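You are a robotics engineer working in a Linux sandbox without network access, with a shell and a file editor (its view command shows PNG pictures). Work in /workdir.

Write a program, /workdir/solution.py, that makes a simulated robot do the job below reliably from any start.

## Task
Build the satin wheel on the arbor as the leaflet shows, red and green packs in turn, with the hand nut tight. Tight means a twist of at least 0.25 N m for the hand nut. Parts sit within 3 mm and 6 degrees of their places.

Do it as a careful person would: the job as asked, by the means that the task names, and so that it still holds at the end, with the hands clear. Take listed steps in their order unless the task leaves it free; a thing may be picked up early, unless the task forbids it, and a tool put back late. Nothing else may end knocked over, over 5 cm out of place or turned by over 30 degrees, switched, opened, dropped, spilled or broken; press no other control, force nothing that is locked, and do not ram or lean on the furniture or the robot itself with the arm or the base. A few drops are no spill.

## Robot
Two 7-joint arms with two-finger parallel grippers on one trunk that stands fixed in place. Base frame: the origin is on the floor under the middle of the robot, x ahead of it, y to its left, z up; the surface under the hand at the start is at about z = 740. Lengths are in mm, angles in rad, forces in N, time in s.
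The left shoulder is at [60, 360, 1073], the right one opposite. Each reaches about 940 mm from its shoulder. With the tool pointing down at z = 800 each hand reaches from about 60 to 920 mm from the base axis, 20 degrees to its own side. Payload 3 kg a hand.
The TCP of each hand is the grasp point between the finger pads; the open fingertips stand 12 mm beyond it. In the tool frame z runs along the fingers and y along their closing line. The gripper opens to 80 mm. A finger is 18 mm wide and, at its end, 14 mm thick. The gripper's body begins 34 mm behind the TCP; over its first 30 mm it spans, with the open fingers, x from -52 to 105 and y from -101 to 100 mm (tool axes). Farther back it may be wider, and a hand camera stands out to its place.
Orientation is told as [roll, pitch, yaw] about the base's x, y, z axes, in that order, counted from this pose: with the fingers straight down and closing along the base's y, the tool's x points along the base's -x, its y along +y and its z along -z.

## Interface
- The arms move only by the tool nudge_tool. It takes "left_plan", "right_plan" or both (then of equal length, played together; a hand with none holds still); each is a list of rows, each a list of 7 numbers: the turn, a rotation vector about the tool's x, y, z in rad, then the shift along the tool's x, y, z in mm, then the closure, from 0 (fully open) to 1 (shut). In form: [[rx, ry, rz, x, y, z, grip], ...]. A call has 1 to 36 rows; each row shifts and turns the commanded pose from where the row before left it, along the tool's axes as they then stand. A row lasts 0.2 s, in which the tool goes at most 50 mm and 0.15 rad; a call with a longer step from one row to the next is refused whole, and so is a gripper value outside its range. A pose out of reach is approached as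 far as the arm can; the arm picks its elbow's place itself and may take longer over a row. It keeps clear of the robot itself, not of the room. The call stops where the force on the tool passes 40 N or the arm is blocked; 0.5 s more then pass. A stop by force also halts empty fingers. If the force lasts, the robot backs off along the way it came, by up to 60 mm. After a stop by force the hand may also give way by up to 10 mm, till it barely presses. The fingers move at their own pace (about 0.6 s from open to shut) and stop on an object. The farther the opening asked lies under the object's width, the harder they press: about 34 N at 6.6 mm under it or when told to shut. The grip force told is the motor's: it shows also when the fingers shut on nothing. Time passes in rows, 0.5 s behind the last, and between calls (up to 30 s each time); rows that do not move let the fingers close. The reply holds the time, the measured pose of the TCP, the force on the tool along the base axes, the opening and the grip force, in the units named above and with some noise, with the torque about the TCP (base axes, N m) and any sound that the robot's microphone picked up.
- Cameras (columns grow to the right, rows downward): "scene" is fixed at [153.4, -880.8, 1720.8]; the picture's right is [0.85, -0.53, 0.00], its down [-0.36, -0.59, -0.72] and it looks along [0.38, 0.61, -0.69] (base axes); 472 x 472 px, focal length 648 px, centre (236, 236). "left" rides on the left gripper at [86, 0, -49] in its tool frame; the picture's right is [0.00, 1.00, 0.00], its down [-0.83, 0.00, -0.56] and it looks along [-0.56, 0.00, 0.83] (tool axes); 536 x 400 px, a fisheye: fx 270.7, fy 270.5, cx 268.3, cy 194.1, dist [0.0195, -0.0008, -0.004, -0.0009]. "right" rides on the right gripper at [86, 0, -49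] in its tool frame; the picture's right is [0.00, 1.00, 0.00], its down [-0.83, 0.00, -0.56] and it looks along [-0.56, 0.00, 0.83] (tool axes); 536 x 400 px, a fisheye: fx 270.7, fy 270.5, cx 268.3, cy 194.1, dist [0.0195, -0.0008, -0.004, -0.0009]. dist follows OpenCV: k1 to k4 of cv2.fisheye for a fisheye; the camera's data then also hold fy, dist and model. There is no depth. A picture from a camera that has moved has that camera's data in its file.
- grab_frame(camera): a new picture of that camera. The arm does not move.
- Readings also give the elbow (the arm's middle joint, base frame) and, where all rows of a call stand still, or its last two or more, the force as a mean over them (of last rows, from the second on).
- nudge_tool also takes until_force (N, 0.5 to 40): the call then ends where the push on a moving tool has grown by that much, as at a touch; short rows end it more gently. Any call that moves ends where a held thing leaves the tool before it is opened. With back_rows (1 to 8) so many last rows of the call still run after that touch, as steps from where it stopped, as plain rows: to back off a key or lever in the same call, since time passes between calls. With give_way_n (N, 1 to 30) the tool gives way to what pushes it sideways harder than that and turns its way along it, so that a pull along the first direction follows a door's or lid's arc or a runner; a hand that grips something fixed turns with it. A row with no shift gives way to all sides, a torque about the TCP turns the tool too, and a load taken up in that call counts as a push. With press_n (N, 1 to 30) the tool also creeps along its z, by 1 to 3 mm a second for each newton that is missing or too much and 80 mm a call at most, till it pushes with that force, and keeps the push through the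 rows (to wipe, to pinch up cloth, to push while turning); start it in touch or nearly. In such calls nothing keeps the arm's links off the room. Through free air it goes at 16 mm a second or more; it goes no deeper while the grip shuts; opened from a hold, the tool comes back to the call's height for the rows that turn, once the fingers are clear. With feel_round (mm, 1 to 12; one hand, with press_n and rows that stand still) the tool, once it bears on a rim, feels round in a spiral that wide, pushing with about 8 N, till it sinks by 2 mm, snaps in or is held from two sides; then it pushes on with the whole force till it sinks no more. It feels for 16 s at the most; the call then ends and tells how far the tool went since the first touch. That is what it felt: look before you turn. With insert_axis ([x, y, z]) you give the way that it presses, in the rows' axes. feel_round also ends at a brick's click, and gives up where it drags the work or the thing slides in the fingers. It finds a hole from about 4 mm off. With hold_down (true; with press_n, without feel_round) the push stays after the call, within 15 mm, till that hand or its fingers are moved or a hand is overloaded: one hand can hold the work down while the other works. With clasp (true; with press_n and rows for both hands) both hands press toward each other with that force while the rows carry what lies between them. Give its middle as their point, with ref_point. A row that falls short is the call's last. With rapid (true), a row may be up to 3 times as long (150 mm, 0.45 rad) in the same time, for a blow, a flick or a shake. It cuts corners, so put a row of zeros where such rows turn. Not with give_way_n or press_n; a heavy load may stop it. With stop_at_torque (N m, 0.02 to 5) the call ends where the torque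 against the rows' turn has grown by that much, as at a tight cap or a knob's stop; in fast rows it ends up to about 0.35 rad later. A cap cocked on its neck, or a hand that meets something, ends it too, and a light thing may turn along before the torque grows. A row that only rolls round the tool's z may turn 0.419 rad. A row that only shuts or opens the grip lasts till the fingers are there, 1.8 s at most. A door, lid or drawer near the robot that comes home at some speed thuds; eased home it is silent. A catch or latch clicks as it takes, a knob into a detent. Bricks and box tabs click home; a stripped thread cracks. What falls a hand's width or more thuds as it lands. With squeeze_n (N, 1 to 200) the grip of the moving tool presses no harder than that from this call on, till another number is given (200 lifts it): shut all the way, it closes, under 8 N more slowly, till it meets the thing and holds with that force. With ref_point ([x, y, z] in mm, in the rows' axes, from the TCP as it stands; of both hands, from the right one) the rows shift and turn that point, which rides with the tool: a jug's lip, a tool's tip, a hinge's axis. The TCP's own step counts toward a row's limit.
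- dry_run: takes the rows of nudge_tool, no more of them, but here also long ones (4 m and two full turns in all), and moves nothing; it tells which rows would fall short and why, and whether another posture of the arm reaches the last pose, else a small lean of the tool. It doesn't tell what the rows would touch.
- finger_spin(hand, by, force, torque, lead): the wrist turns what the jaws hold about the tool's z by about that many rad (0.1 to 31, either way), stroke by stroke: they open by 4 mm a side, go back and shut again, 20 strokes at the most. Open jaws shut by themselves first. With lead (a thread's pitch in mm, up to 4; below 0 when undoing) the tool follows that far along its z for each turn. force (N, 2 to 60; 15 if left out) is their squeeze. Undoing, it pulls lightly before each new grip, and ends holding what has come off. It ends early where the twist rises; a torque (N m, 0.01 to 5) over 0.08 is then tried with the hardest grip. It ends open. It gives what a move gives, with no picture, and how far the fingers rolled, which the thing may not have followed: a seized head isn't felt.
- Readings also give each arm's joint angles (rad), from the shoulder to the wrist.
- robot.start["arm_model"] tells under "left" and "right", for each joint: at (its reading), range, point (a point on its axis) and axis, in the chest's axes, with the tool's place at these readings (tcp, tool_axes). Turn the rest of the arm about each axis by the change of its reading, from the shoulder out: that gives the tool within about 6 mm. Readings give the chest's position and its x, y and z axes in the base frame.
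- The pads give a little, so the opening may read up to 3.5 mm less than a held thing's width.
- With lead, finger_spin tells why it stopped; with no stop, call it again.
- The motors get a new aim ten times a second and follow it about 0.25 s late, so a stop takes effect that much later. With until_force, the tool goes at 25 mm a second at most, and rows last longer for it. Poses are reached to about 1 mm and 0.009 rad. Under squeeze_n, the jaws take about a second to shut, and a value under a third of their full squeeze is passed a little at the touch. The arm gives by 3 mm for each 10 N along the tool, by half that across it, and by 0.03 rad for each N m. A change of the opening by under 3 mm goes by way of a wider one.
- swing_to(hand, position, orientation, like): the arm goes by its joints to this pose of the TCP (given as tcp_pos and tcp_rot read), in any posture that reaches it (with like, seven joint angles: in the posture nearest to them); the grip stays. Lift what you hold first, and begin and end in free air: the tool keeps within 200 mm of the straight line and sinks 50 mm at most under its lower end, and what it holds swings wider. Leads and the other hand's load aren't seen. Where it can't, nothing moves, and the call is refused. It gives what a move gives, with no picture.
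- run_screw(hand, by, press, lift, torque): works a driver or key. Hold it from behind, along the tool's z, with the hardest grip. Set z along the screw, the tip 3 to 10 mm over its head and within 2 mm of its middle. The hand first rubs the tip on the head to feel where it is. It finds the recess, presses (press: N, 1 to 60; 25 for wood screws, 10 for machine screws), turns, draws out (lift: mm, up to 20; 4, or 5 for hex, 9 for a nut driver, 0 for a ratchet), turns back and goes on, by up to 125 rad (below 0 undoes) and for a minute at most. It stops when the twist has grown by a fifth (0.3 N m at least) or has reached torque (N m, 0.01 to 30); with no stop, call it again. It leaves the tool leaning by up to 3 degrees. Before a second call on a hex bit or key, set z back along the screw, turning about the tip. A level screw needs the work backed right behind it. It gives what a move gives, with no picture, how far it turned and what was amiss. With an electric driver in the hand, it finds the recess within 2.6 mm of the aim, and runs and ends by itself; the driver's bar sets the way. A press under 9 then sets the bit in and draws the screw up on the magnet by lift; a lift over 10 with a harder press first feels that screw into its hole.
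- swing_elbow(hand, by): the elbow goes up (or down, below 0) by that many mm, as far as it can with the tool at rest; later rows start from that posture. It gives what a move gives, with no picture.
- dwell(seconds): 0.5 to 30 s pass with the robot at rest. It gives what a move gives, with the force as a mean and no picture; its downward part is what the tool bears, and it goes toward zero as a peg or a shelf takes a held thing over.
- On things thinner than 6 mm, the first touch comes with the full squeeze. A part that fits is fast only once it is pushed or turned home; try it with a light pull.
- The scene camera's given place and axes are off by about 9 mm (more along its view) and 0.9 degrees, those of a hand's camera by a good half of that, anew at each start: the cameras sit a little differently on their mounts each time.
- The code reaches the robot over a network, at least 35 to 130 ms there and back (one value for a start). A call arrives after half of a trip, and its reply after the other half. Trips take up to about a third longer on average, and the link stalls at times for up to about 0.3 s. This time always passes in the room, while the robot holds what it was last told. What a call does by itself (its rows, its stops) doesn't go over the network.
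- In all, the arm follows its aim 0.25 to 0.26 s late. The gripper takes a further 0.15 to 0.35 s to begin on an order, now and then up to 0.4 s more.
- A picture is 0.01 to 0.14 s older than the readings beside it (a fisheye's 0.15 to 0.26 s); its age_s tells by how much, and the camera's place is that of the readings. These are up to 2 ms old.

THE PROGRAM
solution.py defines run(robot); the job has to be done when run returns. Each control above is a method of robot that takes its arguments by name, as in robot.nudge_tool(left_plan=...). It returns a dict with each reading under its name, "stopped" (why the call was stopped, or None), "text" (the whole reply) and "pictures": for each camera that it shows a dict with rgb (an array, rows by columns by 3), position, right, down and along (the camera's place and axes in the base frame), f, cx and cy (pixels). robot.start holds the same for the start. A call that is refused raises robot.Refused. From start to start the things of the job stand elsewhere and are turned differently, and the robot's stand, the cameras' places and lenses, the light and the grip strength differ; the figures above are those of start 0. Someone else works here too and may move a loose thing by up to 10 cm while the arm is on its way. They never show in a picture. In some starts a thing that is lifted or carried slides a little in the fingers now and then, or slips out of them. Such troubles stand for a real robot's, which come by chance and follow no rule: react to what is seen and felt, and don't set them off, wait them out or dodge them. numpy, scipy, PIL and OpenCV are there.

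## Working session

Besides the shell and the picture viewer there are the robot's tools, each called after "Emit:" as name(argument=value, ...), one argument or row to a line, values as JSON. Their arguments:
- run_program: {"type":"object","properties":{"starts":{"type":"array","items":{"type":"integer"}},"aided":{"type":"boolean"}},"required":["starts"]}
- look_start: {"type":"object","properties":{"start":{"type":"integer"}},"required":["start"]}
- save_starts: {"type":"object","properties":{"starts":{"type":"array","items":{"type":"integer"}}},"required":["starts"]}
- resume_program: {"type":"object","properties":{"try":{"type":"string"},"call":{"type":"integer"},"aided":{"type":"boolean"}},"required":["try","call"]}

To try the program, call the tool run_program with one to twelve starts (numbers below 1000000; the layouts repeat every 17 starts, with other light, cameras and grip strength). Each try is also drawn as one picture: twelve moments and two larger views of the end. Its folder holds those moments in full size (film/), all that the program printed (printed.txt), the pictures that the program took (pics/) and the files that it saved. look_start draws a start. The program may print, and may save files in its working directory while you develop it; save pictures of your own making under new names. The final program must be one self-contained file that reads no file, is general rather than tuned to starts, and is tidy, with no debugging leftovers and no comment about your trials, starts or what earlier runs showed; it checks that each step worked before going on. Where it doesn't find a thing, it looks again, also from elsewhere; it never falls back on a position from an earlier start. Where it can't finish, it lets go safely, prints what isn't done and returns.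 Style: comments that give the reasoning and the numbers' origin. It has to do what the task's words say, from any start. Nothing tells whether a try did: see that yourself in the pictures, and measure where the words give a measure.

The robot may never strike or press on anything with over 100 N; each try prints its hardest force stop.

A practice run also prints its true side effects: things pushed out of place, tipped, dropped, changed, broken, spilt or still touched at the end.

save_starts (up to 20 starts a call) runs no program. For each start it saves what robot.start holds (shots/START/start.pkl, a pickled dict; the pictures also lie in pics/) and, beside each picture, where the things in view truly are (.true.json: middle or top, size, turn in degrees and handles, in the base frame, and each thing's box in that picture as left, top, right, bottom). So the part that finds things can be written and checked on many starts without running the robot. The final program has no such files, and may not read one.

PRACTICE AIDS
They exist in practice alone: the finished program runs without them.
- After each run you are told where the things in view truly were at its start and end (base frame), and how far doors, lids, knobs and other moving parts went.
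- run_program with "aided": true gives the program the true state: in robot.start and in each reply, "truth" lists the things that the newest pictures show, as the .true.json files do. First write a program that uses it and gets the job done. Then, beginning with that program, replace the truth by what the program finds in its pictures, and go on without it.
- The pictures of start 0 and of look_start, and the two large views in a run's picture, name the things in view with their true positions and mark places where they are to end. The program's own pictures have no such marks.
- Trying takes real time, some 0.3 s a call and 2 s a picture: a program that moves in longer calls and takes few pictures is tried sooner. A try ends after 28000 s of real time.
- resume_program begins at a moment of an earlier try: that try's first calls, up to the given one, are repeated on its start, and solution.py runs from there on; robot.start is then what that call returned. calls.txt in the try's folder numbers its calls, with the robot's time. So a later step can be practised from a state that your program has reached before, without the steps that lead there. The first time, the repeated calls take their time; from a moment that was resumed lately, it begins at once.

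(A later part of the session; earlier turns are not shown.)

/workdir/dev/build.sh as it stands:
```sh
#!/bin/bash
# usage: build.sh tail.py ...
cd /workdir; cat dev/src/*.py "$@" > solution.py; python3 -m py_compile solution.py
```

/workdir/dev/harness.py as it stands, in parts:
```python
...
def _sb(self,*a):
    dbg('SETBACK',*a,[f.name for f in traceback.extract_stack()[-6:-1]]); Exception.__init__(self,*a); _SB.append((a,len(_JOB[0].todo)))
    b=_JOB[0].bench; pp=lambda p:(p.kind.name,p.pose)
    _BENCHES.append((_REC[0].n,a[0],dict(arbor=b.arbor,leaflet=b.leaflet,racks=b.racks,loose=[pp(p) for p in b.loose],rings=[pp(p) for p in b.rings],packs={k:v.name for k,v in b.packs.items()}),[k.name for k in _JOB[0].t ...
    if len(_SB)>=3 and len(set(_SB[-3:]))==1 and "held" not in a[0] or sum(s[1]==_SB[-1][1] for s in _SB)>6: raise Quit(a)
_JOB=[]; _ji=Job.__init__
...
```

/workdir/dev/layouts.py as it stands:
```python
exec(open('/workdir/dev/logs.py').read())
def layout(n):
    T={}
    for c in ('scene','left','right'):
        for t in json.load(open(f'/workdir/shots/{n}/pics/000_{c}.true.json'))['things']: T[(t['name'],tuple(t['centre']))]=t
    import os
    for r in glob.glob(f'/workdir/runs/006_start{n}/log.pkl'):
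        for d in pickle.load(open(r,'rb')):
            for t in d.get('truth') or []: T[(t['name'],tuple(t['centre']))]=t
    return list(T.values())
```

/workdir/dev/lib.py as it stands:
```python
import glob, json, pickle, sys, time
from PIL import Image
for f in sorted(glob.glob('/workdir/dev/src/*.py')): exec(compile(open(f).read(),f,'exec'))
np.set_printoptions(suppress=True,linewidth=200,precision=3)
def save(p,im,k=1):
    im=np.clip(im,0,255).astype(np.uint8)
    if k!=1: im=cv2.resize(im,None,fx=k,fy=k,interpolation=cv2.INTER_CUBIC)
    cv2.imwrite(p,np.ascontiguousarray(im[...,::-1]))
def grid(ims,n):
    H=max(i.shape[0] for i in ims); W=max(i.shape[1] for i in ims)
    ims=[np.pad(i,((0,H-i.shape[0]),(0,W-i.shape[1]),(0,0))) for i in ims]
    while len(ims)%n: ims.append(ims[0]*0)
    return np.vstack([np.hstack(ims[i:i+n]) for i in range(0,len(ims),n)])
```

```bash
cd /workdir && cat dev/src/50_arm* dev/src/60_plan*
```

```text
# ----------------------------------------------------------------------------
# The arms
# ----------------------------------------------------------------------------

# Link lengths, from the arm model in robot.start: shoulder to elbow, elbow to wrist, the
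# forearm's axis against that chord, the wrist's offset, and from there to the TCP.
UPPER_ARM, FOREARM, FOREARM_KINK, WRIST_OFFSET, HAND_LENGTH = 326.6, 392.8, 12.1 * DEG, 88.0, 207.0
ROW_SHIFT, ROW_TURN, MOST_ROWS = 45.0, 0.14, 36  # just inside nudge_tool's limits
STILL = 3  # rows at rest after which a picture and the readings agree
BODY_SKIN = np.vstack([solid.skin(16 if solid.rounded else 8) for solid in BODY])
WRIST_SKIN = 75 * unit(Solid(np.eye(4), (1, 1, 1)).skin(0.5))  # a ball round the wrist's joints
Posture = collections.namedtuple("Posture", "slack bend skew roll wrist")


class Setback(Exception):
    """A step has not gone as planned."""


def tool_at(x, y, z, yaw):
    return shift(x, y, z) @ turn(z=yaw) @ FINGERS_DOWN


def tilt_and_yaw(tool):
    """The tool's attitude as a yaw about the vertical, then a tilt (a rotation vector)."""
    axis = np.array([tool[1, 2], -tool[0, 2], 0.0])
    tilt = unit(axis) * math.atan2(np.linalg.norm(axis), -tool[2, 2])
    return tilt, heading(turn(*-tilt) @ tool @ FINGERS_DOWN)


def line(start, goal, stride):
    """The poses, one for each row, of a short straight move."""
    count = 1 + int(max(apart(start, goal), askew(start, goal) * ROW_SHIFT / ROW_TURN) / stride)
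    return [start @ step(between(start, goal) * (k + 1) / count) for k in range(count)]


@functools.lru_cache(None)
def finger_skin(opening):
    return np.vstack([solid.skin(6) for solid in finger_solids(opening)])


class Link:
    """The line to the robot. It keeps the newest readings, which cover both arms."""

    def __init__(self, robot):
        self.robot, self.readings = robot, robot.start

    def ask(self, control, **arguments):
        try:
            return getattr(self.robot, control)(**arguments)
        except self.robot.Refused as refusal:
            raise Setback(f"{control} was refused: {refusal}") from None

    def do(self, control, **arguments):
        """Call a control that moves. Returns why it stopped early, if it did."""
        self.readings = self.ask(control, **arguments)
        return self.readings["stopped"]


class Load(Part):
    """A part in the fingers, with its pose in the tool's frame."""

    def __init__(self, kind, pose, width):
        super().__init__(kind, pose)
        self.width, self.held = width, pose  # held: the pose before any slide


class Arm:
    def __init__(self, link, name):
        self.link, self.name, self.side = link, name, 1 if name == "left" else -1
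        model = link.readings["arm_model"][name]
        self.shoulder = np.add(model["point"][0], link.readings["chest position"])
        self.roll_range = model["range"][6]
        self.rest_pose = tool_at(460, self.side * 520, 1050, 0)  # out of the other arm's way
        self.closure, self.load = 0.0, None
        self.barred = []  # poses that the robot has said it cannot reach
        picture = link.readings["pictures"][name]
        self.camera = Camera(picture, self.pose)
        self.first_view = View(picture, self.camera, self.pose, self.opening)

    def reading(self, what):
        return self.link.readings[f"{self.name}_{what}"]

    @property
    def pose(self):
        pose = shift(*self.reading("tcp_pos"))
        pose[:3, :3] = Rotation.from_euler("xyz", self.reading("tcp_rot")).as_matrix()
        return pose @ FINGERS_DOWN

    @property
    def opening(self):
        return self.reading("grip_width")

    def posture(self, tool):
        """With the elbow up: the reach left over, the wrist's bend and skew, joint 7, and the wrist's place."""
        down = tool[:3, 2]
        root = tool[:3, 3] - HAND_LENGTH * down - self.shoulder
        forearm = unit(root)
        # With a nearly straight wrist the forearm tells little about the way the wrist faces;
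        # the robot then keeps it facing outward and moves the elbow instead.
        outward = 0.7 * unit(root * [1, 1, 0]) + 0.3 * UP * (down @ unit(root * [1, 1, 0]))
        for _ in range(3):
            out = forearm + outward
            out = unit(out - (out @ down) * down)
            line = root - WRIST_OFFSET * out
            span = max(100.0, math.sqrt(line @ line))
            line = line / span
            dip = FOREARM_KINK + math.acos(min(1.0, (FOREARM ** 2 + span ** 2 - UPPER_ARM ** 2) / (2 * FOREARM * span)))
            forearm = line * math.cos(dip) - unit(UP - line[2] * line) * math.sin(dip)
        ahead, along = forearm @ out, forearm @ down
        roll, middle = self.side * math.atan2(-out @ tool[:3, 1], -out @ tool[:3, 0]), sum(self.roll_range) / 2
        return Posture(UPPER_ARM + FOREARM - span, math.atan2(ahead, along),
                       math.sqrt(max(0.0, 1 - ahead ** 2 - along ** 2)), wrap(roll - middle),
                       self.shoulder + span * line)

    def strain(self, tool):
        """How awkward a pose is; a tilt of 20 degrees counts 1. Infinite for one out of easy reach."""
        if tool[2, 2] > -math.cos(66 * DEG):
            return math.inf
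        slack, bend, skew, roll, _ = self.posture(tool)
        stop = (self.roll_range[1] - self.roll_range[0]) / 2
        if (slack < 5 or not -0.15 < bend < 2.5 or skew > 0.25 or abs(roll) > stop - 0.35
                or any(apart(tool, pose) < 25 and askew(tool, pose) < 0.2 for pose in self.barred)):
            return math.inf
        return lean(tool) / (20 * DEG) + 0.5 * ramp(-slack, -45, -5) + 0.5 * ramp(abs(roll), 1.0, stop)

    def drawn_in(self, tool):
        """The pose, moved toward the shoulder if the arm would have to stretch for it."""
        while self.posture(tool).slack < 5:
            tool = shift(*(3 * unit((self.shoulder - tool[:3, 3]) * [1, 1, 0]))) @ tool
        return tool

    def skin(self, tool, opening):
        """Points on the fingers, the rest of the hand and the wrist, with the tool at that pose."""
        return np.vstack([apply(tool, finger_skin(round(opening))), apply(tool, BODY_SKIN),
                          self.posture(tool).wrist + WRIST_SKIN])

    def sweep(self, goal):
        """Poses, a row apart, on the straight way to the goal; they turn the way that joint 7 can."""
        start = self.pose
        (tilt0, yaw0), (tilt1, yaw1) = tilt_and_yaw(start), tilt_and_yaw(goal)
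        rolled = self.side * (self.posture(goal).roll - self.posture(start).roll)
        swing = rolled + wrap(yaw1 - yaw0 - rolled)
        turned = abs(swing) + np.linalg.norm(tilt1 - tilt0)
        count = 1 + int(max(apart(start, goal) / (0.9 * ROW_SHIFT), turned / ROW_TURN))
        return [shift(*(start[:3, 3] + share * (goal[:3, 3] - start[:3, 3])))
                @ turn(*(tilt0 + share * (tilt1 - tilt0))) @ turn(z=yaw0 + share * swing) @ FINGERS_DOWN
                for share in np.linspace(0, 1, count + 1)]

    def path(self, goals, stride=ROW_SHIFT):
        return [pose for start, goal in zip([self.pose, *goals], goals) for pose in line(start, goal, stride)]

    def rows(self, poses):
        return [[float(v) for v in np.roll(between(a, b), 3)] + [self.closure]
                for a, b in zip([self.pose] + poses, poses)]

    def can_follow(self, goals):
        rows = self.rows(goals[:-2:1 + len(goals) // 20] + goals[-2:])
        return "fall short" not in self.link.ask("dry_run", **{f"{self.name}_plan": rows})["text"]

    def play(self, poses, rest=0, **options):
        """Go through the poses and stand still for some rows. Returns why it stopped early, if it did."""
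        rows = self.rows(poses) + [[0.0] * 6 + [self.closure]] * rest
        for first in range(0, len(rows), MOST_ROWS):
            stopped = self.link.do("nudge_tool", **{f"{self.name}_plan": rows[first:first + MOST_ROWS]}, **options)
            self.check_grip()
            if stopped:
                return stopped
        return None

    def check_grip(self):
        """The pads give by up to 3.5 mm, so a grip that reads 5 mm off holds something else or nothing."""
        if self.load and abs(self.opening - self.load.width) > 5:
            self.link.do("dwell", seconds=1)  # the fingers may still be on their way
            name, self.load.width = self.load.kind.name, self.opening
            if self.opening < 3:
                self.load = None
            raise Setback(f"the {name} " + ("is not held as it should be" if self.load else "is not in the fingers"))

    def misses(self, goal, mm, rad):
        return apart(self.pose, goal) > mm or askew(self.pose, goal) > rad

    def go(self, *goals, stride=ROW_SHIFT, rest=0):
        """Move through free air, and make sure of having arrived."""
        stopped = self.play(self.path(goals, stride), rest)
        # Rows follow the commanded axes, which are up to 0.009 rad off: a long move ends some mm off.
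        if not stopped and self.misses(goals[-1], 3.5, 0.02):
            stopped = self.play(self.path(goals[-1:], stride), rest)
        if stopped or self.misses(goals[-1], 6, 0.05):
            raise Setback(f"the {self.name} arm did not arrive: {stopped or 'out of reach'}")

    def feel(self, goal, force, stride=5.0):
        """Move slowly until that force is met. Returns how far short of the goal that stopped the tool.

        Touching something hard at full stride gives a jolt of 40 N, so the last 4 mm go slower.
        """
        start = self.pose
        near = start @ step(between(start, goal) * max(0.0, 1 - 4 / (apart(start, goal) + 1e-6)))
        stopped = self.play(line(start, near, stride) + line(near, goal, 1.5), until_force=force)
        return (goal - self.pose)[:3, 3] @ unit((goal - start)[:3, 3]) if stopped else 0.0

    def settle(self, goal):
        """A move ends a millimetre or two off; a few corrections mostly halve that."""
        for _ in range(3):
            if np.linalg.norm(goal[:2, 3] - self.pose[:2, 3]) > 0.6:
                self.go(goal, rest=1)

    def aim_fingers(self, opening):
        """The opening that the fingers take during the next move."""
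        self.closure = float(np.clip(1 - opening / FULL_OPENING, 0, 1))

    def set_opening(self, opening):
        self.aim_fingers(opening)
        self.play([], 1)

    def look(self):
        picture = self.link.ask("grab_frame", camera=self.name)["pictures"][self.name]
        return View(picture, self.camera, self.pose, self.opening)


# ----------------------------------------------------------------------------
# The bench, and the choice of arm, grasp and place
# ----------------------------------------------------------------------------

ORDER = [FLANGE, HUB] + 4 * [RED] + 4 * [GREEN] + [FLANGE, COLLAR, NUT]  # the leaflet's steps 2 to 8
PACK_RADIUS = Hub.CHAMBER - Pack.HEAD.middle[0]  # from the axis to a mounted pack's origin
PALM_STOP = TABLE_Z + STUD_Z - 28  # lower than this, the palm (34 mm behind the TCP) nears the stud
WHEEL = Solid.cylinder(PACK_RADIUS + 30, SHOULDER_Z + 10, SHOULDER_Z + 50)  # the room that the packs will take
NEAR_WHEEL = 170.0  # farther from the axis, the wheel is hardly in the hand's way
LET_GO = 7.0  # the fingers open this much to let go; between mounted packs there is no room for more
HOVER = 60.0  # a part is looked at with the tool this far above its grasp


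class Bench:
    """What is known of the table: the fixtures, the wheel so far and the loose parts."""

    def __init__(self):
        self.arbor = self.leaflet = self.hub = None
        self.racks, self.loose, self.rings = [], [], []
        self.packs = {}  # the mounted ones' kinds, by the hub's slot; red in the even slots

    def slot(self, k):
        return self.hub.pose @ turn(z=k * Hub.period) @ shift(PACK_RADIUS)

    @property
    def wheel_turn(self):
        """The angle from the plate's first side to slot 0."""
        return heading(inverse(self.arbor) @ self.hub.pose)

    @property
    def next_seat(self):
        """The pose of the next ring on the stack."""
        return raised(self.arbor, SHOULDER_Z + sum(ring.kind.height for ring in self.rings))

    def floor_under(self, point):
        """The height of the table, a rack or the arbor's plate there."""
        floors = [(RACK.at(pose), RACK_FLOOR) for pose in self.racks] + [(ARBOR[0].at(self.arbor), PLATE_Z)]
        return TABLE_Z + sum(z for solid, z in floors if solid.distance(np.r_[point[:2], TABLE_Z + 1]) < 0)

    def fixtures(self, turned=0):
        """The solids of all that is not loose, with the wheel turned on by so many slots."""
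        solids = [solid for ring in self.rings for solid in ring.solids]
        for k, kind in self.packs.items():
            solids += placed(kind.solids, self.slot(k + turned))
        for shape, pose in ((ARBOR, self.arbor), (LEAFLET, self.leaflet)):
            solids += [] if pose is None else placed(shape, pose)
        return solids

    def blockers(self, but=None, turned=0):
        """The solids that can hide a part."""
        return self.fixtures(turned) + [solid for part in self.loose if part is not but for solid in part.solids]

    def obstacles(self, but=None, turned=0):
        return self.blockers(but, turned) + [RACK.at(pose) for pose in self.racks]


# Where a part can be brought, and the obstacles there. For a pack's seat also the slot, and the
# wheel's turn that brings that slot there.
Place = collections.namedtuple("Place", "pose solids cost slot wheel_turn", defaults=(0.0, None, 0.0))
Plan = collections.namedtuple("Plan", "part arm grasp opening place mounting")


def seats(bench, kind):
    """The places at which the next part can go on the arbor."""
    if isinstance(kind, Ring):
        # In steps of 45 degrees, the hub's slots suit the plate.
        return [Place(bench.next_seat @ yaw, bench.obstacles()) for yaw in yaws(8)]
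    slots, places = range(kind is GREEN, 8, 2), []
    for k in slots:
        # If this slot is taken, a free one can be turned here.
        free = min((j for j in slots if j not in bench.packs), key=lambda j: abs(wrap(k - j, 8)))
        angle = wrap(k - free, 8) * Hub.period
        places.append(Place(bench.slot(k), bench.obstacles(turned=k - free), abs(angle), free, angle))
    return places


def free_spots(bench, part, count=5):
    """Bare spots on the table between the robot and the arbor, the easiest for both arms first."""
    solids = bench.obstacles(part)
    spots = lattice(np.arange(450, 700, 30), np.arange(-420, 421, 30), TABLE_Z).reshape(-1, 3)
    spots = spots[np.linalg.norm(spots - bench.arbor[:3, 3], axis=1) > NEAR_WHEEL + 10]
    gap = np.min([solid.distance(spots + z * UP) for solid in solids for z in (5, 70)], axis=0)
    chosen = []
    for k in np.argsort(np.abs(spots[:, 1]) + spots[:, 0] - 4 * np.minimum(gap, 110)):
        if gap[k] > 60 and all(np.linalg.norm(spots[k] - spot) > 80 for spot in chosen):
            chosen.append(spots[k])
    return chosen[:count]


def set_downs(bench, arms, part):
    """The places on the table at which a part can be put down, to be taken anew.

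    Those are best where it stands upright and either arm can take it, above all the one nearer
    to the arbor. One grasp turns a part by a quarter at most, and only where the hand has room
    to lean; so a part that has fallen over may have to go through several stages.
    """
    kind, solids = part.kind, bench.obstacles(part)
    arms = sorted(arms, key=lambda arm: np.linalg.norm(arm.shoulder - bench.arbor[:3, 3]))
    places = []
    for stage in range(min(kind.stages, 1 + round(part.tip / (90 * DEG)))):
        stand = grounded(kind, tipped(stage * 90 * DEG))
        onward = [stand @ grasp.pose for grasp in kind.grasps(True) if lean(grasp.pose) < DEG][::3]
        if stage:
            onward = [shift(z=16) @ turn(y=48 * DEG) @ FINGERS_DOWN]
        for rank, spot in enumerate(free_spots(bench, part)):
            for yaw in yaws(12):
                tools = [shift(*spot) @ yaw @ tool for tool in onward]
                cost = 7 * stage + 0.2 * rank + sum(weight * min(2 + 2 * stage, *map(arm.strain, tools))
                                                    for weight, arm in zip((1.0, 0.4), arms))
                cost += min(3, tightness(arms[0], tools[0], FULL_OPENING, solids)) if stage else 0
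                places += [Place(shift(*spot) @ yaw @ stand @ end, solids, cost) for end in kind.ends]
    return places


def tool_for(kind, pose, grasp, mounting):
    """The tool's pose when it lets go of a part.

    A ring slides down the rest of the shaft by itself. On the table, a part rocks into place from
    10 degrees off, so a hand that would have to lean far is spared that much.
    """
    tool = pose @ grasp
    if mounting and isinstance(kind, Ring):
        return at_height(tool, max(tool[2, 3] + 1, PALM_STOP))
    if not mounting and -math.cos(30 * DEG) < tool[2, 2] < 0:
        foot = shift(*Part(kind, pose).middle[:2], TABLE_Z)
        ease = foot @ turn(*-10 * DEG * unit(tilt_and_yaw(tool)[0])) @ inverse(foot)
        return raised(ease @ tool, Part(kind, pose).lowest - Part(kind, ease @ pose).lowest)
    return tool


def tightness(arm, tool, opening, solids, least_room=1.5):
    """The cost of having little room on the way straight down to a pose; infinite for too little."""
    skin = arm.skin(tool, opening)
    fingers = len(finger_skin(round(opening)))
    if min(skin[:fingers, 2].min() + 0.5, skin[fingers:, 2].min() - 2) < TABLE_Z + least_room:
        return math.inf
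    least = math.inf
    for z in (0, 30, 60, 90):
        least = min(least, room(skin + z * UP, solids, 10))
        if least < least_room:
            return math.inf
    return 1.5 * ramp(-least, -7.5, -1.5)


def picks(arms, parts, mounting):
    """Strain, part, arm and grasp for each way in which an arm reaches a part, the easiest first."""
    found = []
    for part in parts:
        for grasp in part.kind.grasps(mounting):
            tool = part.pose @ grasp.pose
            if tool[2, 2] > -0.4:
                continue
            # The fingertips stay 2 mm above whatever the part lies on.
            tips = apply(tool, finger_skin(round(grasp.width)))[:, 2].min()
            tool = raised(tool, max(0.0, max(part.lowest, TABLE_Z) + 2 - tips))
            for arm in arms:
                strain = arm.strain(tool) + grasp.cost
                if strain < math.inf and arm.strain(raised(tool, HOVER)) < math.inf:
                    found.append((strain, part, arm, Grasp(inverse(part.pose) @ tool, grasp.width)))
    return sorted(found, key=lambda pick: pick[0])


def hemmed_in(bench, arms, part):
    """Whether the finished wheel would leave no easy way to take the part."""
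    wheel = [WHEEL.at(bench.arbor)]
    if apart(part.pose, bench.arbor) > NEAR_WHEEL:
        return False
    if room(part.skin * [1, 1, 0] + wheel[0].middle * UP, wheel) < 4:
        return True
    return not any(strain + tightness(arm, part.pose @ grasp.pose, grasp.width + 10, bench.obstacles() + wheel) < 2
                   for strain, _, arm, grasp in picks(arms, [part], False) if strain < 2)


def best_target(arm, kind, grasp, places, mounting, bound=math.inf):
    """The cheapest of the places for a part in that grasp, and its cost; no place if none is under the bound."""
    options, best = [], None
    for place in places:
        if place.cost < bound and (place.pose @ grasp.pose)[2, 2] < -0.3:
            tool = tool_for(kind, place.pose, grasp.pose, mounting)
            options.append((place.cost + arm.strain(tool), tool, place))
    for cost, tool, place in sorted(options, key=lambda option: option[0]):
        if cost < bound and arm.strain(raised(tool, HOVER)) < math.inf:
            cost += tightness(arm, tool, grasp.width + LET_GO, place.solids)
            best, bound = (place, cost) if cost < bound else (best, bound)
    return best, bound


def best_plan(bench, arms, parts, mounting):
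    """The cheapest way to bring one of the parts to its seat, or else to where it is easier to take."""
    kind, solids = parts[0].kind, bench.obstacles()
    places = seats(bench, kind) if mounting else set_downs(bench, arms, parts[0])
    best, bound = None, math.inf
    for cost, part, arm, grasp in picks(arms, parts, mounting):
        if cost >= bound:
            break
        # A wide opening forgives errors, a narrow one fits between neighbours.
        extra, opening = min((tightness(arm, part.pose @ grasp.pose, grasp.width + play, solids), grasp.width + play)
                             for play in (10, 16))
        if cost + extra < bound:
            place, rest = best_target(arm, kind, grasp, places, mounting, bound - cost - extra)
            if place:
                best, bound = Plan(part, arm, grasp, opening, place, mounting), cost + extra + rest
    return best


def best_turn(bench, arms, angle):
    """The arm and its tool's arc that turn the wheel by one of the packs: by the angle, or a share of it."""
    grasps = [grasp.pose for grasp in RED.grasps(False)
              if grasp.width == Pack.width and grasp.cost and lean(grasp.pose) < 0.5]
    options = []
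    for arm, k, grasp, share in itertools.product(arms, bench.packs, grasps, (1, 0.5, 0.25)):
        arc = [bench.slot(k + turned / Hub.period) @ grasp
               for turned in np.linspace(0, share * angle, math.ceil(abs(share * angle) / 0.1) + 1)]
        options.append((max(map(arm.strain, arc[::3] + arc[-1:])) + 1 / share, arm, arc))
    for strain, arm, arc in sorted(options, key=lambda option: option[0]):
        turned = heading(arc[-1] @ inverse(arc[0])) / Hub.period
        if (strain + arm.strain(raised(arc[0], HOVER))
                + tightness(arm, arc[0], Pack.width + LET_GO, bench.obstacles())
                + tightness(arm, arc[-1], Pack.width + LET_GO, bench.obstacles(turned=turned))) < math.inf:
            return arm, arc
    return None, None
```

```bash
cd /workdir && cat dev/src/80_job*
```

```text
# ----------------------------------------------------------------------------
# The job
# ----------------------------------------------------------------------------

# Tool poses (x, y toward the arm's own side, yaw in degrees), 270 mm over the table. They are chosen
# so that each spot within reach is seen steeply from at least two sides.
SURVEY = ((520, 100, 0), (720, 40, -60), (800, 220, 30), (760, 340, 60), (760, 340, -60), (720, 460, -90),
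          (480, 400, 0))
SURVEY_Z = TABLE_Z + 270
# Views round the arbor for calibration: yaw, pitch, how far short of the axis, and height.
ROUND_THE_ARBOR = ((90, 0, 0, 175), (0, 0, 45, 175), (0, 20, -20, 185), (-90, 0, 0, 175), (-180, 0, -20, 175))
TIGHT, PITCH = 0.4, 1.75  # N m, with a margin over the task's 0.25; the pitch of an M12 thread
LOST_MOTION = 2.7 * DEG  # the play of a pack in its slot and between the loose fingers
TALLEST_PART = Pack.length  # loads are carried higher than that, as a part may have been moved unseen
PATIENCE = 80  # moves allowed without getting further; a setback counts as 6


class Job:
    def __init__(self, robot):
        self.link = Link(robot)
        self.arms = [Arm(self.link, "left"), Arm(self.link, "right")]
        self.bench = Bench()
        self.todo = list(ORDER)
        self.surveys, self.twisted = 0, False
        self.close_views = []  # of a part that was not as expected, for the next search

    # Moving about

    def travel(self, arm, tool, above=0.0):
        """Bring the tool over a pose, with the other arm out of the way."""
        for other in self.arms:
            if other is not arm and apart(other.pose, other.rest_pose) > 20:
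                self.route(other, other.rest_pose)
        self.route(arm, tool, above)

    def route(self, arm, tool, above=0.0):
        """Over all that is on the way, and no higher than that: what slips should not fall far."""
        goal, solids = raised(tool, above), self.bench.obstacles()
        opening = max(arm.opening, FULL_OPENING * (1 - arm.closure))
        load = arm.load.skin if arm.load else np.zeros((1, 3))

        def free_height(pose):
            points = np.vstack([arm.skin(pose, opening), apply(pose, load)])
            rise = max(0.0, TABLE_Z + TALLEST_PART + 5 - points[:, 2].min())
            while room(points + rise * UP, solids) < 18:
                rise += 10
            return pose[2, 3] + rise

        way = arm.sweep(goal)
        # Each pose is as high as its neighbours need, and the way has no dips.
        heights = ndimage.maximum_filter1d([free_height(pose) for pose in way], 3)
        heights = np.minimum(np.maximum.accumulate(heights), np.maximum.accumulate(heights[::-1])[::-1])
        way = [arm.drawn_in(at_height(pose, z)) for pose, z in zip(way, heights)] + [goal]
        if not arm.can_follow(way + [tool]):
            arm.barred.append(tool)
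            raise Setback(f"the {arm.name} arm has no free way")
        arm.go(*way, rest=STILL)

    # Looking

    def survey(self):
        """Pictures of the whole table, each time from somewhat other places."""
        views, other = [], self.surveys % 3
        self.surveys += 1
        for arm in self.arms:
            arm.aim_fingers(FULL_OPENING)
            for x, y, yaw in SURVEY:
                self.travel(arm, tool_at(x - 30 * other, arm.side * y, SURVEY_Z, arm.side * (yaw - 20 * other) * DEG))
                views.append(arm.look())
        return views

    def look_round_arbor(self, arm, poses=ROUND_THE_ARBOR):
        outward = unit((self.bench.arbor[:3, 3] - arm.shoulder) * [1, 1, 0])
        views = []
        for yaw, pitch, short, z in poses:
            tool = (shift(*self.bench.arbor[:2, 3], TABLE_Z + z)
                    @ turn(z=math.atan2(outward[1], outward[0]) + arm.side * yaw * DEG)
                    @ shift(-short) @ turn(y=pitch * DEG) @ FINGERS_DOWN)
            self.travel(arm, arm.drawn_in(tool))
            views.append(arm.look())
        return views

    def get_bearings(self):
        """Find the arbor, calibrate both cameras on it, and find the rest."""
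        bench, views = self.bench, [arm.first_view for arm in self.arms]
        for _ in range(3):
            views += self.survey()
            bench.arbor, bench.leaflet = find_arbor(views), find_leaflet(views)
            if bench.arbor is not None and bench.leaflet is not None:
                break
        if bench.arbor is None:
            raise Setback("the arbor was not found")
        found = []
        for arm in self.arms[::-1]:
            close = self.look_round_arbor(arm)
            arbor, share = calibrate(close, bench.arbor)
            if share < 0.7:
                raise Setback(f"the {arm.name} camera does not see the arbor as it should")
            # Views from farther off then pin down the way that the camera points.
            far = [view for view in views if view.camera is arm.camera and apart(view.pose, arbor) < 420]
            found.append(calibrate(close + far, arbor)[0])
            views += close
        bench.arbor = found[0] @ step(between(*found) / 2)
        self.take_stock(views)

    def take_stock(self, views):
        bench, leaflet = self.bench, find_leaflet(views)
        bench.leaflet = bench.leaflet if leaflet is None else leaflet
        bench.racks = find_racks(views)
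        bench.loose += find_parts(views, bench, self.todo[len(bench.loose):])

    def read_wheel(self, views, held=()):
        """Bring the wheel's turn up to date: the slots give it within 45 degrees, the packs' colours the rest."""
        bench = self.bench
        blockers = [solid for solid in bench.fixtures() if solid.middle[2] > bench.hub.middle[2] + 1
                    or solid.extent[2] > HUB.height] + list(held)
        hub = Part(HUB, bench.hub.pose)
        turn_hub(hub, views, blockers)
        if refine(hub, views, blockers, (0.3, 0.3, 0, 0, 0, 0.1), (6, 4, 3, 2, 2)) < HUB.sure:
            raise Setback("the hub's slots are not seen")

        def agreement(pose):
            total = 0.0
            for (k, kind), view in itertools.product(bench.packs.items(), views):
                top = apply(pose @ turn(z=k * Hub.period), lattice(np.arange(42, 75, 4), [0], Pack.height)[:, 0])
                pixels = view.project(top)
                seen = view.usable(pixels) & ~hidden(view.eye, top, blockers)
                total += (seen * (sample(view.likeness(kind.colour), pixels) - 0.7)).clip(None, 0).mean()
            return total

        ways = [hub.pose @ turn(z=k * Hub.period) for k in range(8)]
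        best = max(ways, key=lambda pose: agreement(pose) + 0.3 * (pose is ways[0]))
        bench.hub.pose = shift(*best[:2, 3], bench.hub.pose[2, 3]) @ turn(z=heading(best))

    def find_on_arbor(self, kind, seat, views):
        """The part, if the pictures show one on that seat or stuck on the way down to it."""
        fixtures = self.bench.fixtures()
        for z, yaw in itertools.product(range(0, 45, 8), yaws(4 if kind is NUT else 1, NUT.period)):
            part = Part(kind, raised(seat, z) @ yaw)
            if kind is HUB:
                turn_hub(part, views, fixtures)
            if refine(part, views, fixtures, ON_THE_ARBOR) > kind.sure:
                return part
        return None

    def check_mounted(self, views, slots):
        """Whether the next part is on its seat now. One stuck above it, or a slack nut, counts as loose."""
        bench, kind = self.bench, self.todo[0]
        if isinstance(kind, Pack):
            self.read_wheel(views)
        for k in slots if isinstance(kind, Pack) else [None]:
            seat = bench.next_seat if k is None else bench.slot(k)
            part = self.find_on_arbor(kind, seat, views)
            if part and (part.pose[2, 3] > seat[2, 3] + 2.5 or kind is NUT and not self.twisted):
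                bench.loose.append(part)
            elif part:
                if k is None:
                    bench.rings.append(Part(kind, seat @ turn(z=wrap(heading(part.pose) - heading(seat), Hub.period))))
                    bench.hub = bench.rings[-1] if kind is HUB else bench.hub
                else:
                    bench.packs[k] = kind
                self.todo.pop(0)
                return True
        return False

    def look_at(self, part, arm):
        """Make sure of a loose part, and sharpen its pose, from where the arm is."""
        view, spread = arm.look(), ON_ITS_FLOOR if part.tip < DEG / 10 else ANYHOW
        if refine(part, [view], self.bench.blockers(part), spread, FROM_CLOSE) < part.kind.sure:
            self.close_views = [view]
            raise Setback(f"the {part.kind.name} is not where it should be")

    def check_load(self, arm, view):
        """Follow a slide in the fingers. False if the load is not seen there any more."""
        load, tool, blockers = arm.load, arm.pose, self.bench.fixtures()
        # One picture tells depth poorly, so a pose that still fits is kept.
        kept = Part(load.kind, tool @ load.pose)
        best, pose = refine(kept, [view], blockers, IN_THE_FINGERS / 10, (3, 2), tool) + 0.15, kept.pose
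        for z, pitch in itertools.product((0, 5, 10), (0, 0.15, -0.15, 0.3, -0.3)):
            if best < 0.9:
                part = Part(load.kind, tool @ shift(z=z) @ turn(y=pitch) @ load.pose)
                share = refine(part, [view], blockers, IN_THE_FINGERS, FROM_CLOSE, tool)
                best, pose = (share, part.pose) if share > best else (best, pose)
        if best > load.kind.sure:
            load.pose = inverse(tool) @ pose
        return best > load.kind.sure

    # Handling

    def take(self, plan):
        """Look at the part from close by, grip it and lift it. False if the look calls for a new plan."""
        arm, part, grasp = plan.arm, plan.part, plan.grasp
        arm.aim_fingers(plan.opening)
        self.travel(arm, part.pose @ grasp.pose, HOVER)
        expected = part.pose
        self.look_at(part, arm)
        if apart(expected, part.pose) > 4:
            return False
        tool = part.pose @ grasp.pose
        if arm.feel(tool, 10) > 3:
            raise Setback(f"something is in the way to the {part.kind.name}")
        # Shutting centres the part between the pads and squares it to them; the other errors stay.
        error = between(tool, arm.pose) * [1, 0, 1, 0, 1, 0]
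        arm.set_opening(0)
        arm.load = Load(part.kind, inverse(grasp.pose @ step(error)), grasp.width)
        self.bench.loose.remove(part)
        arm.check_grip()
        arm.go(raised(tool, HUB.height + 5), stride=10)  # far enough to draw a pack out of its slot
        return True

    def let_go(self, arm, rise=HOVER):
        width, arm.load = arm.load.width, None
        arm.set_opening(width + LET_GO)
        arm.go(arm.drawn_in(raised(arm.pose, rise)), rest=STILL)

    def has_room(self, arm, tool):
        """Whether the arm can let go of its load at that pose."""
        free = tightness(arm, tool, arm.load.width + LET_GO, self.bench.obstacles(), least_room=0) < math.inf
        return free and arm.can_follow([tool])

    def put_down(self, arm, pose):
        """Set the load on the table in that pose. Returns the part, which may have settled otherwise."""
        kind = arm.load.kind
        tool = tool_for(kind, pose, inverse(arm.load.held), False)
        self.travel(arm, tool, HOVER / 2)
        # If the load has slid too far for the hand to follow, it is let down askew.
        if self.check_load(arm, arm.look()):
            better = tool_for(kind, pose, inverse(arm.load.pose), False)
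            tool = better if self.has_room(arm, raised(better, 1)) else tool
        if arm.misses(raised(tool, HOVER / 2), 4, 0.03):
            arm.go(raised(tool, HOVER / 2))
        if not arm.feel(raised(tool, 4), 6):
            arm.feel(raised(tool, -1.5), 4, stride=1.5)
        self.let_go(arm)
        self.bench.loose.append(Part(kind, pose).right_way_up())
        return self.bench.loose[-1]

    def free_hand(self, arm):
        """After a setback: put down what the hand still holds, and lift it clear."""
        load = arm.load
        if load:
            places = set_downs(self.bench, self.arms, Part(load.kind, arm.pose @ load.held))
            place = best_target(arm, load.kind, Grasp(inverse(load.held), load.width), places, False)[0]
            if place:
                self.put_down(arm, place.pose)
            else:
                arm.feel(at_height(arm.pose, TABLE_Z + TIP), 5)
                self.let_go(arm)
        elif arm.pose[2, 3] < SURVEY_Z - 100:
            arm.set_opening(max(arm.opening, FULL_OPENING * (1 - arm.closure)))
            arm.go(arm.drawn_in(raised(arm.pose, HOVER)))

    def thread(self, arm, end, mouth):
        """Lower the load to the tool pose end. That far above it, it meets the shaft or the slot."""
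        if arm.feel(raised(end, mouth + 3), 8) > 2:
            return False
        arm.settle(raised(end, mouth + 3))
        # Slowly at first, as a stop takes effect 0.25 s late.
        if arm.feel(raised(end, mouth - 5), 8, stride=1.5) > 2:
            down = arm.pose[2, :3] * -1
            arm.play([], 2, press_n=10, feel_round=3, insert_axis=[float(v) for v in down])
            if arm.pose[2, 3] > end[2, 3] + mouth - 5:
                return False
            end = shift(*arm.pose[:2, 3] - end[:2, 3]) @ end
        return arm.pose[2, 3] < end[2, 3] + 1 or arm.feel(end, 10) < 2

    def mount(self, arm, place):
        """Put the load on its seat; a second and a third go each begin with a new look."""
        bench, kind = self.bench, arm.load.kind
        is_pack = isinstance(kind, Pack)
        seat = bench.slot(place.slot) if is_pack else place.pose
        # Heights over the seat: where a slot or the shaft begins to guide, and where the camera
        # sees a pack's foot past the stud, or a ring clears the stud.
        mouth = HUB.height if is_pack else TABLE_Z + SHAFT_Z - seat[2, 3]
        clear = mouth + 32
        self.travel(arm, seat @ inverse(arm.load.pose), clear)
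        for _ in range(3):
            view = arm.look()
            if not self.check_load(arm, view):
                raise Setback(f"the {kind.name} has shifted in the fingers")
            if is_pack:
                self.read_wheel([view], placed(arm.load.solids, arm.pose))
                seat = bench.slot(place.slot)
            tool, end = seat @ inverse(arm.load.pose), tool_for(kind, seat, inverse(arm.load.pose), True)
            if not self.has_room(arm, end):
                raise Setback(f"the {kind.name} has slid too far to be put on")
            if kind is NUT:
                return self.screw_on(arm, tool)
            arm.go(raised(tool, clear))
            if self.thread(arm, end, tool[2, 3] + mouth - end[2, 3]):
                self.let_go(arm, TABLE_Z + 175 - arm.pose[2, 3])
                if not self.check_mounted([arm.look()], [place.slot]):
                    raise Setback(f"the {kind.name} is not seen on its seat")
                return
            arm.go(at_height(arm.pose, tool[2, 3] + clear), stride=10, rest=STILL)
        raise Setback(f"the {kind.name} does not go on")

    def screw_on(self, arm, tool):
        """Set the nut on the stud and run it down until it is tight."""
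        axis = at_height(self.bench.arbor, tool[2, 3]) @ turn(z=tilt_and_yaw(tool)[1] - heading(self.bench.arbor))
        axis = axis @ FINGERS_DOWN
        if apart(axis, tool) > 2 or askew(axis, tool) > 3 * DEG:
            raise Setback("the hand nut is not held along the tool's axis")
        start = TABLE_Z + STUD_Z - self.bench.next_seat[2, 3]
        arm.go(raised(axis, start + 3))
        arm.settle(raised(axis, start + 3))
        arm.feel(raised(axis, start - 8), 5, stride=1.5)
        arm.load = None
        self.run_down(arm)

    def run_down(self, arm):
        """Spin the nut that is between the fingers until the twist is reached, and see that it sits."""
        for _ in range(6):  # 10 turns are needed, and a call makes nearly 5
            stopped = self.link.do("finger_spin", hand=arm.name, by=31, lead=PITCH, torque=TIGHT)
            arm.aim_fingers(arm.opening)
            if stopped:
                break
        self.twisted = "torque" in (stopped or "")
        arm.go(at_height(arm.pose, TABLE_Z + 195), rest=STILL)
        if not self.check_mounted([arm.look()], []):
            raise Setback("the hand nut is not tight")

    def tighten(self, nut):
        """Take a nut that is on the stud already, and go on with it."""
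        axis = at_height(self.bench.arbor, nut.pose[2, 3]) @ turn(z=heading(nut.pose) - heading(self.bench.arbor))
        arm, tool = min(((arm, axis @ grasp.pose) for arm in self.arms for grasp in NUT.grasps(True)),
                        key=lambda way: way[0].strain(way[1]))
        arm.aim_fingers(NUT.width + 20)
        self.travel(arm, tool, HOVER)
        if arm.feel(tool, 10) > 3:
            raise Setback("something is in the way to the hand nut")
        arm.settle(tool)
        self.bench.loose.remove(nut)
        self.run_down(arm)

    def turn_wheel(self, angle):
        """Turn the wheel by one of its packs, which the fingers hold loosely."""
        bench = self.bench
        arm, arc = best_turn(bench, self.arms, angle + math.copysign(LOST_MOTION, angle))
        if arm is None:
            raise Setback("no pack can be reached to turn the wheel by")
        arm.aim_fingers(Pack.width + LET_GO)
        self.travel(arm, arc[0], HOVER)
        if arm.feel(arc[0], 8) > 3:
            raise Setback("the fingers do not go down between the packs")
        arm.set_opening(Pack.width + 1)
        stopped = arm.play(arc[1:], until_force=15)
        arm.set_opening(Pack.width + LET_GO)
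        bench.hub.pose = bench.hub.pose @ turn(z=heading(arm.pose @ inverse(arc[0])))
        arm.go(arm.drawn_in(at_height(arm.pose, TABLE_Z + 175)), rest=STILL)
        self.read_wheel([arm.look()])
        if stopped:
            raise Setback("the wheel does not turn freely")

    # The steps

    def carry_out(self, plan):
        if plan.place.wheel_turn:
            self.turn_wheel(plan.place.wheel_turn)
        elif self.take(plan):
            if plan.mounting:
                self.mount(plan.arm, plan.place)
            else:
                self.look_at(self.put_down(plan.arm, plan.place.pose), plan.arm)

    def take_off(self):
        """Undo the last step."""
        bench, kind = self.bench, ORDER[-len(self.todo) - 1]
        slots = {Part(kind, bench.slot(k)): k for k in bench.packs if bench.packs[k] is kind}
        plan = best_plan(bench, self.arms, list(slots) or bench.rings[-1:], False)
        if plan is None and slots:
            return self.turn_wheel(math.pi / 2)
        if plan is None:
            raise Setback(f"the {kind.name} cannot be taken off again")
        if slots:
            del bench.packs[slots[plan.part]]
        else:
            bench.rings.pop()
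        bench.loose.append(plan.part)
        self.todo.insert(0, kind)
        return self.carry_out(plan)

    def make_room(self, part):
        """Get at a part that no grasp reaches: move a neighbour away, or else take the wheel apart."""
        bench = self.bench
        for other in sorted(bench.loose, key=lambda other: apart(other.pose, part.pose))[1:]:
            plan = apart(other.pose, part.pose) < 120 and best_plan(bench, self.arms, [other], False)
            if plan:
                return self.carry_out(plan)
        bare = copy.copy(bench)
        bare.rings, bare.packs = [], {}
        if not (bench.rings and best_plan(bare, self.arms, [part], False)):
            raise Setback(f"there is no way to take the {part.kind.name}")
        return self.take_off()

    def advance(self):
        """Do the next thing that brings the job on."""
        bench, kind = self.bench, self.todo[0]
        due = [part for part in bench.loose if part.kind is kind]
        if not due:
            raise Setback(f"no {kind.name} is seen")
        if kind is NUT and np.linalg.norm(due[0].middle[:2] - bench.arbor[:2, 3]) < 2:
            return self.tighten(due[0])
        # What the wheel would block is moved out before anything more goes on, unless it is due now.
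        hemmed = [part for part in bench.loose if hemmed_in(bench, self.arms, part)]
        askance = wrap(bench.wheel_turn, math.pi / 2) if bench.packs else 0.0
        if kind is FLANGE and not hemmed and abs(askance) > 2 * DEG:
            return self.turn_wheel(-askance)  # on the leaflet, the red packs point to the plate's sides
        parts = hemmed or due
        plan = len(hemmed) < 2 and parts[0].kind is kind and best_plan(bench, self.arms, parts, True)
        for part in parts:
            plan = plan or best_plan(bench, self.arms, [part], False)
        return self.carry_out(plan) if plan else self.make_room(parts[0])

    def look_again(self):
        """After a setback: empty the hands, see how far the wheel has got, and find the loose parts anew."""
        bench, kind = self.bench, self.todo[0]
        for arm in self.arms:
            self.free_hand(arm)
        views, self.close_views = self.close_views + self.survey(), []
        nearer = min(self.arms, key=lambda arm: np.linalg.norm(arm.shoulder - bench.arbor[:3, 3]))
        close = self.look_round_arbor(nearer)
        bench.loose = []
        if bench.packs:
            self.read_wheel(close)
        self.check_mounted(close, [k for k in range(kind is GREEN, 8, 2) if k not in bench.packs])
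        self.take_stock(views + close)

    def build(self):
        self.get_bearings()
        fewest, patience, in_doubt = len(self.todo), PATIENCE, False
        while self.todo:
            try:
                self.look_again() if in_doubt else self.advance()
                patience, in_doubt = patience - 1, False
            except Setback as setback:
                print(f"Setback: {setback}.")
                patience, in_doubt = patience - 6, True
            if len(self.todo) < fewest:
                fewest, patience = len(self.todo), PATIENCE
            elif patience < 0:
                raise Setback(f"the {self.todo[0].name} could not be mounted")

    def withdraw(self):
        """Leave both hands empty, open and clear of the work."""
        for arm in sorted(self.arms, key=lambda arm: arm.pose[2, 3]):
            try:
                self.free_hand(arm)
                arm.aim_fingers(FULL_OPENING)
                self.route(arm, arm.rest_pose)
            except Setback as setback:
                print(f"While withdrawing: {setback}.")


def run(robot):
    job = Job(robot)
    try:
        job.build()
        print("The wheel is built and the hand nut is tight.")
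    except Setback as setback:
        print(f"Stopped, as {setback}. Not mounted: {', '.join(kind.name for kind in job.todo)}.")
    job.withdraw()
```

```bash
cd /workdir && sed -i 's/and "held" not in a\[0\]/and "fingers" not in a[0]/' dev/harness.py && ls dev/resume.txt 2>/dev/null; dev/build.sh dev/harness.py && cat dev/t15.py | head -60 && cat dev/logs.py
```

```text
exec(open('/workdir/dev/layouts.py').read())
def true_part(t):
    k=NAMES[t['name']]; c=t['centre']
    if not t['tilt']: return Part(k,shift(c[0],c[1],t['foot_top_z'][0])@turn(z=t['yaw']*DEG))
    R=turn(z=t['yaw']*DEG)@(turn(x=90*DEG) if t['tilt']>80 else turn(y=t['tilt']*DEG))
    return Part(k,shift(*c)@R@shift(z=-19.5))
ARB={0:(670,-20),1:(770,30),2:(720,-20),3:(670,-70),4:(670,130),5:(670,30),6:(670,80),7:(670,80),8:(670,-70),9:(720,-20),10:(670,30),11:(670,-70),12:(670,30),13:(720,80),14:(720,30),15:(670,30),16:(670,30)}
class FR:
    Refused=Exception
def world(n):
    r=FR(); r.start=pickle.load(open(f'shots/{n}/start.pkl','rb')); link=Link(r); arms=[Arm(link,'left'),Arm(link,'right')]
    T=layout(n); b=Bench(); b.arbor=shift(*ARB[n],740)
    L=[t for t in T if t['name']=='leaflet']
    b.leaflet=shift(*L[0]['centre'][:2],740)@turn(z=(L[0]['yaw']+90)*DEG)@shift(-96.5) if L else shift(ARB[n][0]+170,ARB[n][1],740)
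    b.racks=[shift(*t['centre'][:2],740)@turn(z=t['yaw']*DEG) for t in T if 'rack' in t['name']]
    b.loose=[true_part(t) for t in T if t['name'] in NAMES]
    return b,arms
if __name__=='__main__':
  for n in map(int,sys.argv[1:]):
    b,arms=world(n); out=[]; t0=time.time()
    for kind in ORDER:
        for _ in range(12):
            parts=[p for p in b.loose if p.kind is kind]
            if not parts: out.append('none'); break
            H=sorted([p for p in b.loose if not b.packs and hemmed_in(b,arms,p)],key=lambda p:p.kind is kind)
            if H: out.append('H')
            P=(H and (H[0].kind is kind and best_plan(b,arms,H[:1],True) or best_plan(b,arms,H[:1],False))) or best_plan(b,arms,parts,True) or best_plan(b,arms,parts,False)
            if P is None: out.append('FAIL '+kind.name+str(parts[0].middle.round())); b.loose.remove(parts[0]); break
            d=f"{P.part.kind.name[:2]}{P.arm.name[0].upper()}{lean(P.part.pose@P.grasp.pose)/DEG:.0f}{'^' if P.grasp.pose[2,3]>33 and P.mounting and P.part.kind is not HUB else ''}"
            if not P.mounting:
                out.append(f"[{d}>{lean(tool_for(P.part.kind,P.place.pose,P.grasp.pose,False))/DEG:.0f} t{Part(P.part.kind,P.place.pose).right_way_up().tip/DEG:.0f} w{P.grasp.width:.0f}]"); b.loose.remove(P.part); b.loose.append(Part(P.part.kind,P.place.pose).right_way_up()); continue
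            if P.place.wheel_turn:
                a,arc=best_turn(b,arms,P.place.wheel_turn)
                if a is None: out.append('NOTURN'); break
                an=heading(arc[-1]@inverse(arc[0])); out.append(f'T{P.place.wheel_turn/DEG:.0f}/{an/DEG:.0f}'); b.hub.pose=b.hub.pose@turn(z=an); continue
            out.append(d); b.loose.remove(P.part)
            if isinstance(kind,Ring):
                b.rings.append(Part(kind,b.next_seat))
                if kind is HUB: b.hub=b.rings[-1]
            else: b.packs[P.place.slot]=kind
            break
    print(n,f'{time.time()-t0:.0f}s',' '.join(out),flush=True)
exec(open('/workdir/dev/lib.py').read())
def loadlog(path):
    L=pickle.load(open(path+'/log.pkl','rb')); cams={}; out=[]
    for d in L:
        if 'pic' not in d: continue
        if d['hand'] not in cams: cams[d['hand']]=Camera(d['pic'],d['tool'])
        v=View(d['pic'],cams[d['hand']],d['tool'],d['opening']); v.tag=d['tag']; v.hand=d['hand']; v.truth=d.get('truth'); v.q=d.get('q'); v.d=d
        out.append(v)
    return out,cams
def calibrated(path):
    A,cams=loadlog(path)
    P0=find_arbor([v for v in A if v.tag in('start','survey')])
    Ps=[]
    for h in cams:
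        P,share=calibrate([v for v in A if v.tag=='cal' and v.hand==h],P0); Ps.append((P,share))
    return A,cams,Ps

NAMES={'wheel flange':FLANGE,'slotted hub':HUB,'red fleece pack':RED,'green fleece pack':GREEN,'brass collar':COLLAR,'hand nut':NUT}
def truths(V):
    T={}
    for v in V:
        for t in v.truth or []: T[(t['name'],tuple(t['centre']))]=t
    return list(T.values())
def compare(parts,T):
    out=[]; used=set()
    for t in T:
        if t['name'] not in NAMES: continue
        k=NAMES[t['name']]; c=[p for p in parts if p.kind is k]
        p=min(c,key=lambda p:np.linalg.norm(p.middle-t['centre'])) if c else None
        if p is None or np.linalg.norm(p.middle-t['centre'])>25: out.append(('MISSING',t['name'],t['centre'])); continue
        used.add(id(p)); e=p.middle-t['centre']; dy=wrap(heading(p.pose)-t['yaw']*DEG,k.period)/DEG if k.period else 0; dt=lean(p.pose)/DEG-t['tilt']
        if abs(e).max()>1.6 or abs(dy)>3 or abs(dt)>3: out.append((k.name,t['centre'],e.round(1),round(dy,1),round(dt,1)))
    return out+[('EXTRA',p.kind.name,p.middle.round()) for p in parts if id(p) not in used]
def overlay(v,parts,k=2):
    im=cv2.resize(np.clip(v.rgb*1.25,0,255).astype(np.uint8),None,fx=k,fy=k,interpolation=cv2.INTER_CUBIC)
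    for p in parts:
        for e in p.kind.edges(apply(inverse(p.pose),v.eye)):
            for q in v.project(apply(p.pose,e.points)): cv2.circle(im,tuple(int(x) for x in ((q+0.5)*k-0.5).round()),0 if k<3 else 1,(255,0,255) if e.colour else (0,255,255),-1)
    return im
def read_rec(path):
    out=[]
    with open(path+'/rec.pkl','rb') as f:
        while True:
            try: c,k,r=pickle.load(f)
            except EOFError: return out
            if r.get('pictures'): r['pictures']={h:dict(p,rgb=cv2.imdecode(p['rgb'],1)) for h,p in r['pictures'].items()}
            out.append((c,k,r))
class Replay:
    class Refused(Exception): pass
    def __init__(self,path): self.L=read_rec(path); self.start=self.L[0][2]; self.n=0; self.truths=[self.start.get('truth')]
    def __getattr__(self,control):
        def call(**k):
            self.n+=1; c,_,r=self.L[self.n]; assert c==control,(self.n,c,control)
            if c=='grab_frame': self.truths.append(r.get('truth'))
            return r
        return call
def all_views(path):
    """every picture of a run as a View (cameras not yet calibrated)"""
    L=read_rec(path); R=type('R',(),dict(start=L[0][2],Refused=Exception))(); link=Link(R); arms={h:Arm(link,h) for h in('left','right')}; V=[]
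    for a in arms.values(): v=a.first_view; v.n=0; v.hand=a.name; v.truth=L[0][2].get('truth'); V.append(v)
    for n,(c,k,r) in enumerate(L):
        if c=='grab_frame':
            a=arms[k['camera']]; v=View(r['pictures'][a.name],a.camera,a.pose,a.opening); v.n=n; v.hand=a.name; v.truth=r.get('truth'); V.append(v)
        elif c not in('start','dry_run'): link.readings=r
    return V,arms
def cal_views(path):
    import os
    V,arms=all_views(path); c=path+'/cal.pkl'
    if not os.path.exists(c):
        m=10 if path.split("/")[-1][:3]<"011" else 16; P0=find_arbor(V[:m]); out={}
        for h,close in (("right",V[m:m+5]),("left",V[m+5:m+10])):
            P,sh=calibrate(close,P0); P,sh2=calibrate(close+[v for v in V[:m] if v.hand==h and apart(v.pose,P)<420],P); out[h]=(arms[h].camera.mount,P,sh,sh2)
        pickle.dump(out,open(c,'wb'))
    out=pickle.load(open(c,'rb'))
    for h in arms: arms[h].camera.mount=out[h][0]
    return V,arms,out['left'][1]@step(between(out['left'][1],out['right'][1])/2),out
def tpart(t):
    k=NAMES[t['name']]; return Part(k,shift(*t['centre'])@turn(z=t['yaw']*DEG)@shift(z=-k.height/2))
def fits(run):
    """(picture number, who, kind name, share, estimate text) for the fits in a debug log"""
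    n=0; out=[]
    for l in open(f'runs/{run}/debug.txt'):
        w=l.split()
        if len(w)>1 and w[1]=='look': n=int(w[0])
        if w and w[0]=='fit' and (not out or out[-1][:2]!=(n,w[1])): out.append((n,w[1],w[2]))
    return out
def near_truth(v,name,dz):
    c=[t for t in v.truth if name in t['name'] and t['name'] in NAMES]
    return min(c,key=lambda t:np.linalg.norm(np.subtract(t['centre'],v.tool[:3,3]-[0,0,dz]))) if c else None
def crop(v,p,k=4,half=(45,110),draw=True,gain=1.5):
    c=v.project(p.middle); x0,y0=int(c[0]-half[0]),int(c[1]-half[1]); x0=max(0,x0); y0=min(max(0,y0),400-2*half[1])
    im=np.clip(255*(v.rgb[y0:y0+2*half[1],x0:x0+2*half[0]]/255*gain)**0.7,0,255).astype(np.uint8); im=cv2.resize(im,None,fx=k,fy=k,interpolation=cv2.INTER_CUBIC)
    if draw:
        for e in p.kind.edges(apply(inverse(p.pose),v.eye)):
            s=Sighting(v,p.pose,e,[],2); good=s.points[np.abs(s.misses(p.pose))<1.2]
            for pts,col in ((e.points,(255,0,255)),(good,(0,255,255))):
                for q in v.project(apply(p.pose,pts)): cv2.circle(im,tuple(int(x) for x in ((q-[x0,y0]+0.5)*k-0.5).round()),1,col,-1)
    return im
KINDS={k.name:k for k in (FLANGE,HUB,RED,GREEN,COLLAR,NUT)}
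def load_bench(run,i):
    n,why,d,todo=pickle.load(open(f'/workdir/runs/{run}/benches.pkl','rb'))[i]; b=Bench(); b.arbor,b.leaflet,b.racks=d['arbor'],d['leaflet'],d['racks']
    b.loose=[Part(KINDS[k],p) for k,p in d['loose']]; b.rings=[Part(KINDS[k],p) for k,p in d['rings']]; b.packs={k:KINDS[v] for k,v in d['packs'].items()}
    b.hub=next((r for r in b.rings if r.kind is HUB),None)
    with open(f'/workdir/runs/{run}/rec.pkl','rb') as f: st=pickle.load(f)[2]
    st['pictures']={h:dict(p,rgb=cv2.imdecode(p['rgb'],1)) for h,p in st['pictures'].items()}
    link=Link(type('R',(),dict(start=st,Refused=Exception))())
    return b,[Arm(link,'left'),Arm(link,'right')],why,[KINDS[k] for k in todo]
```

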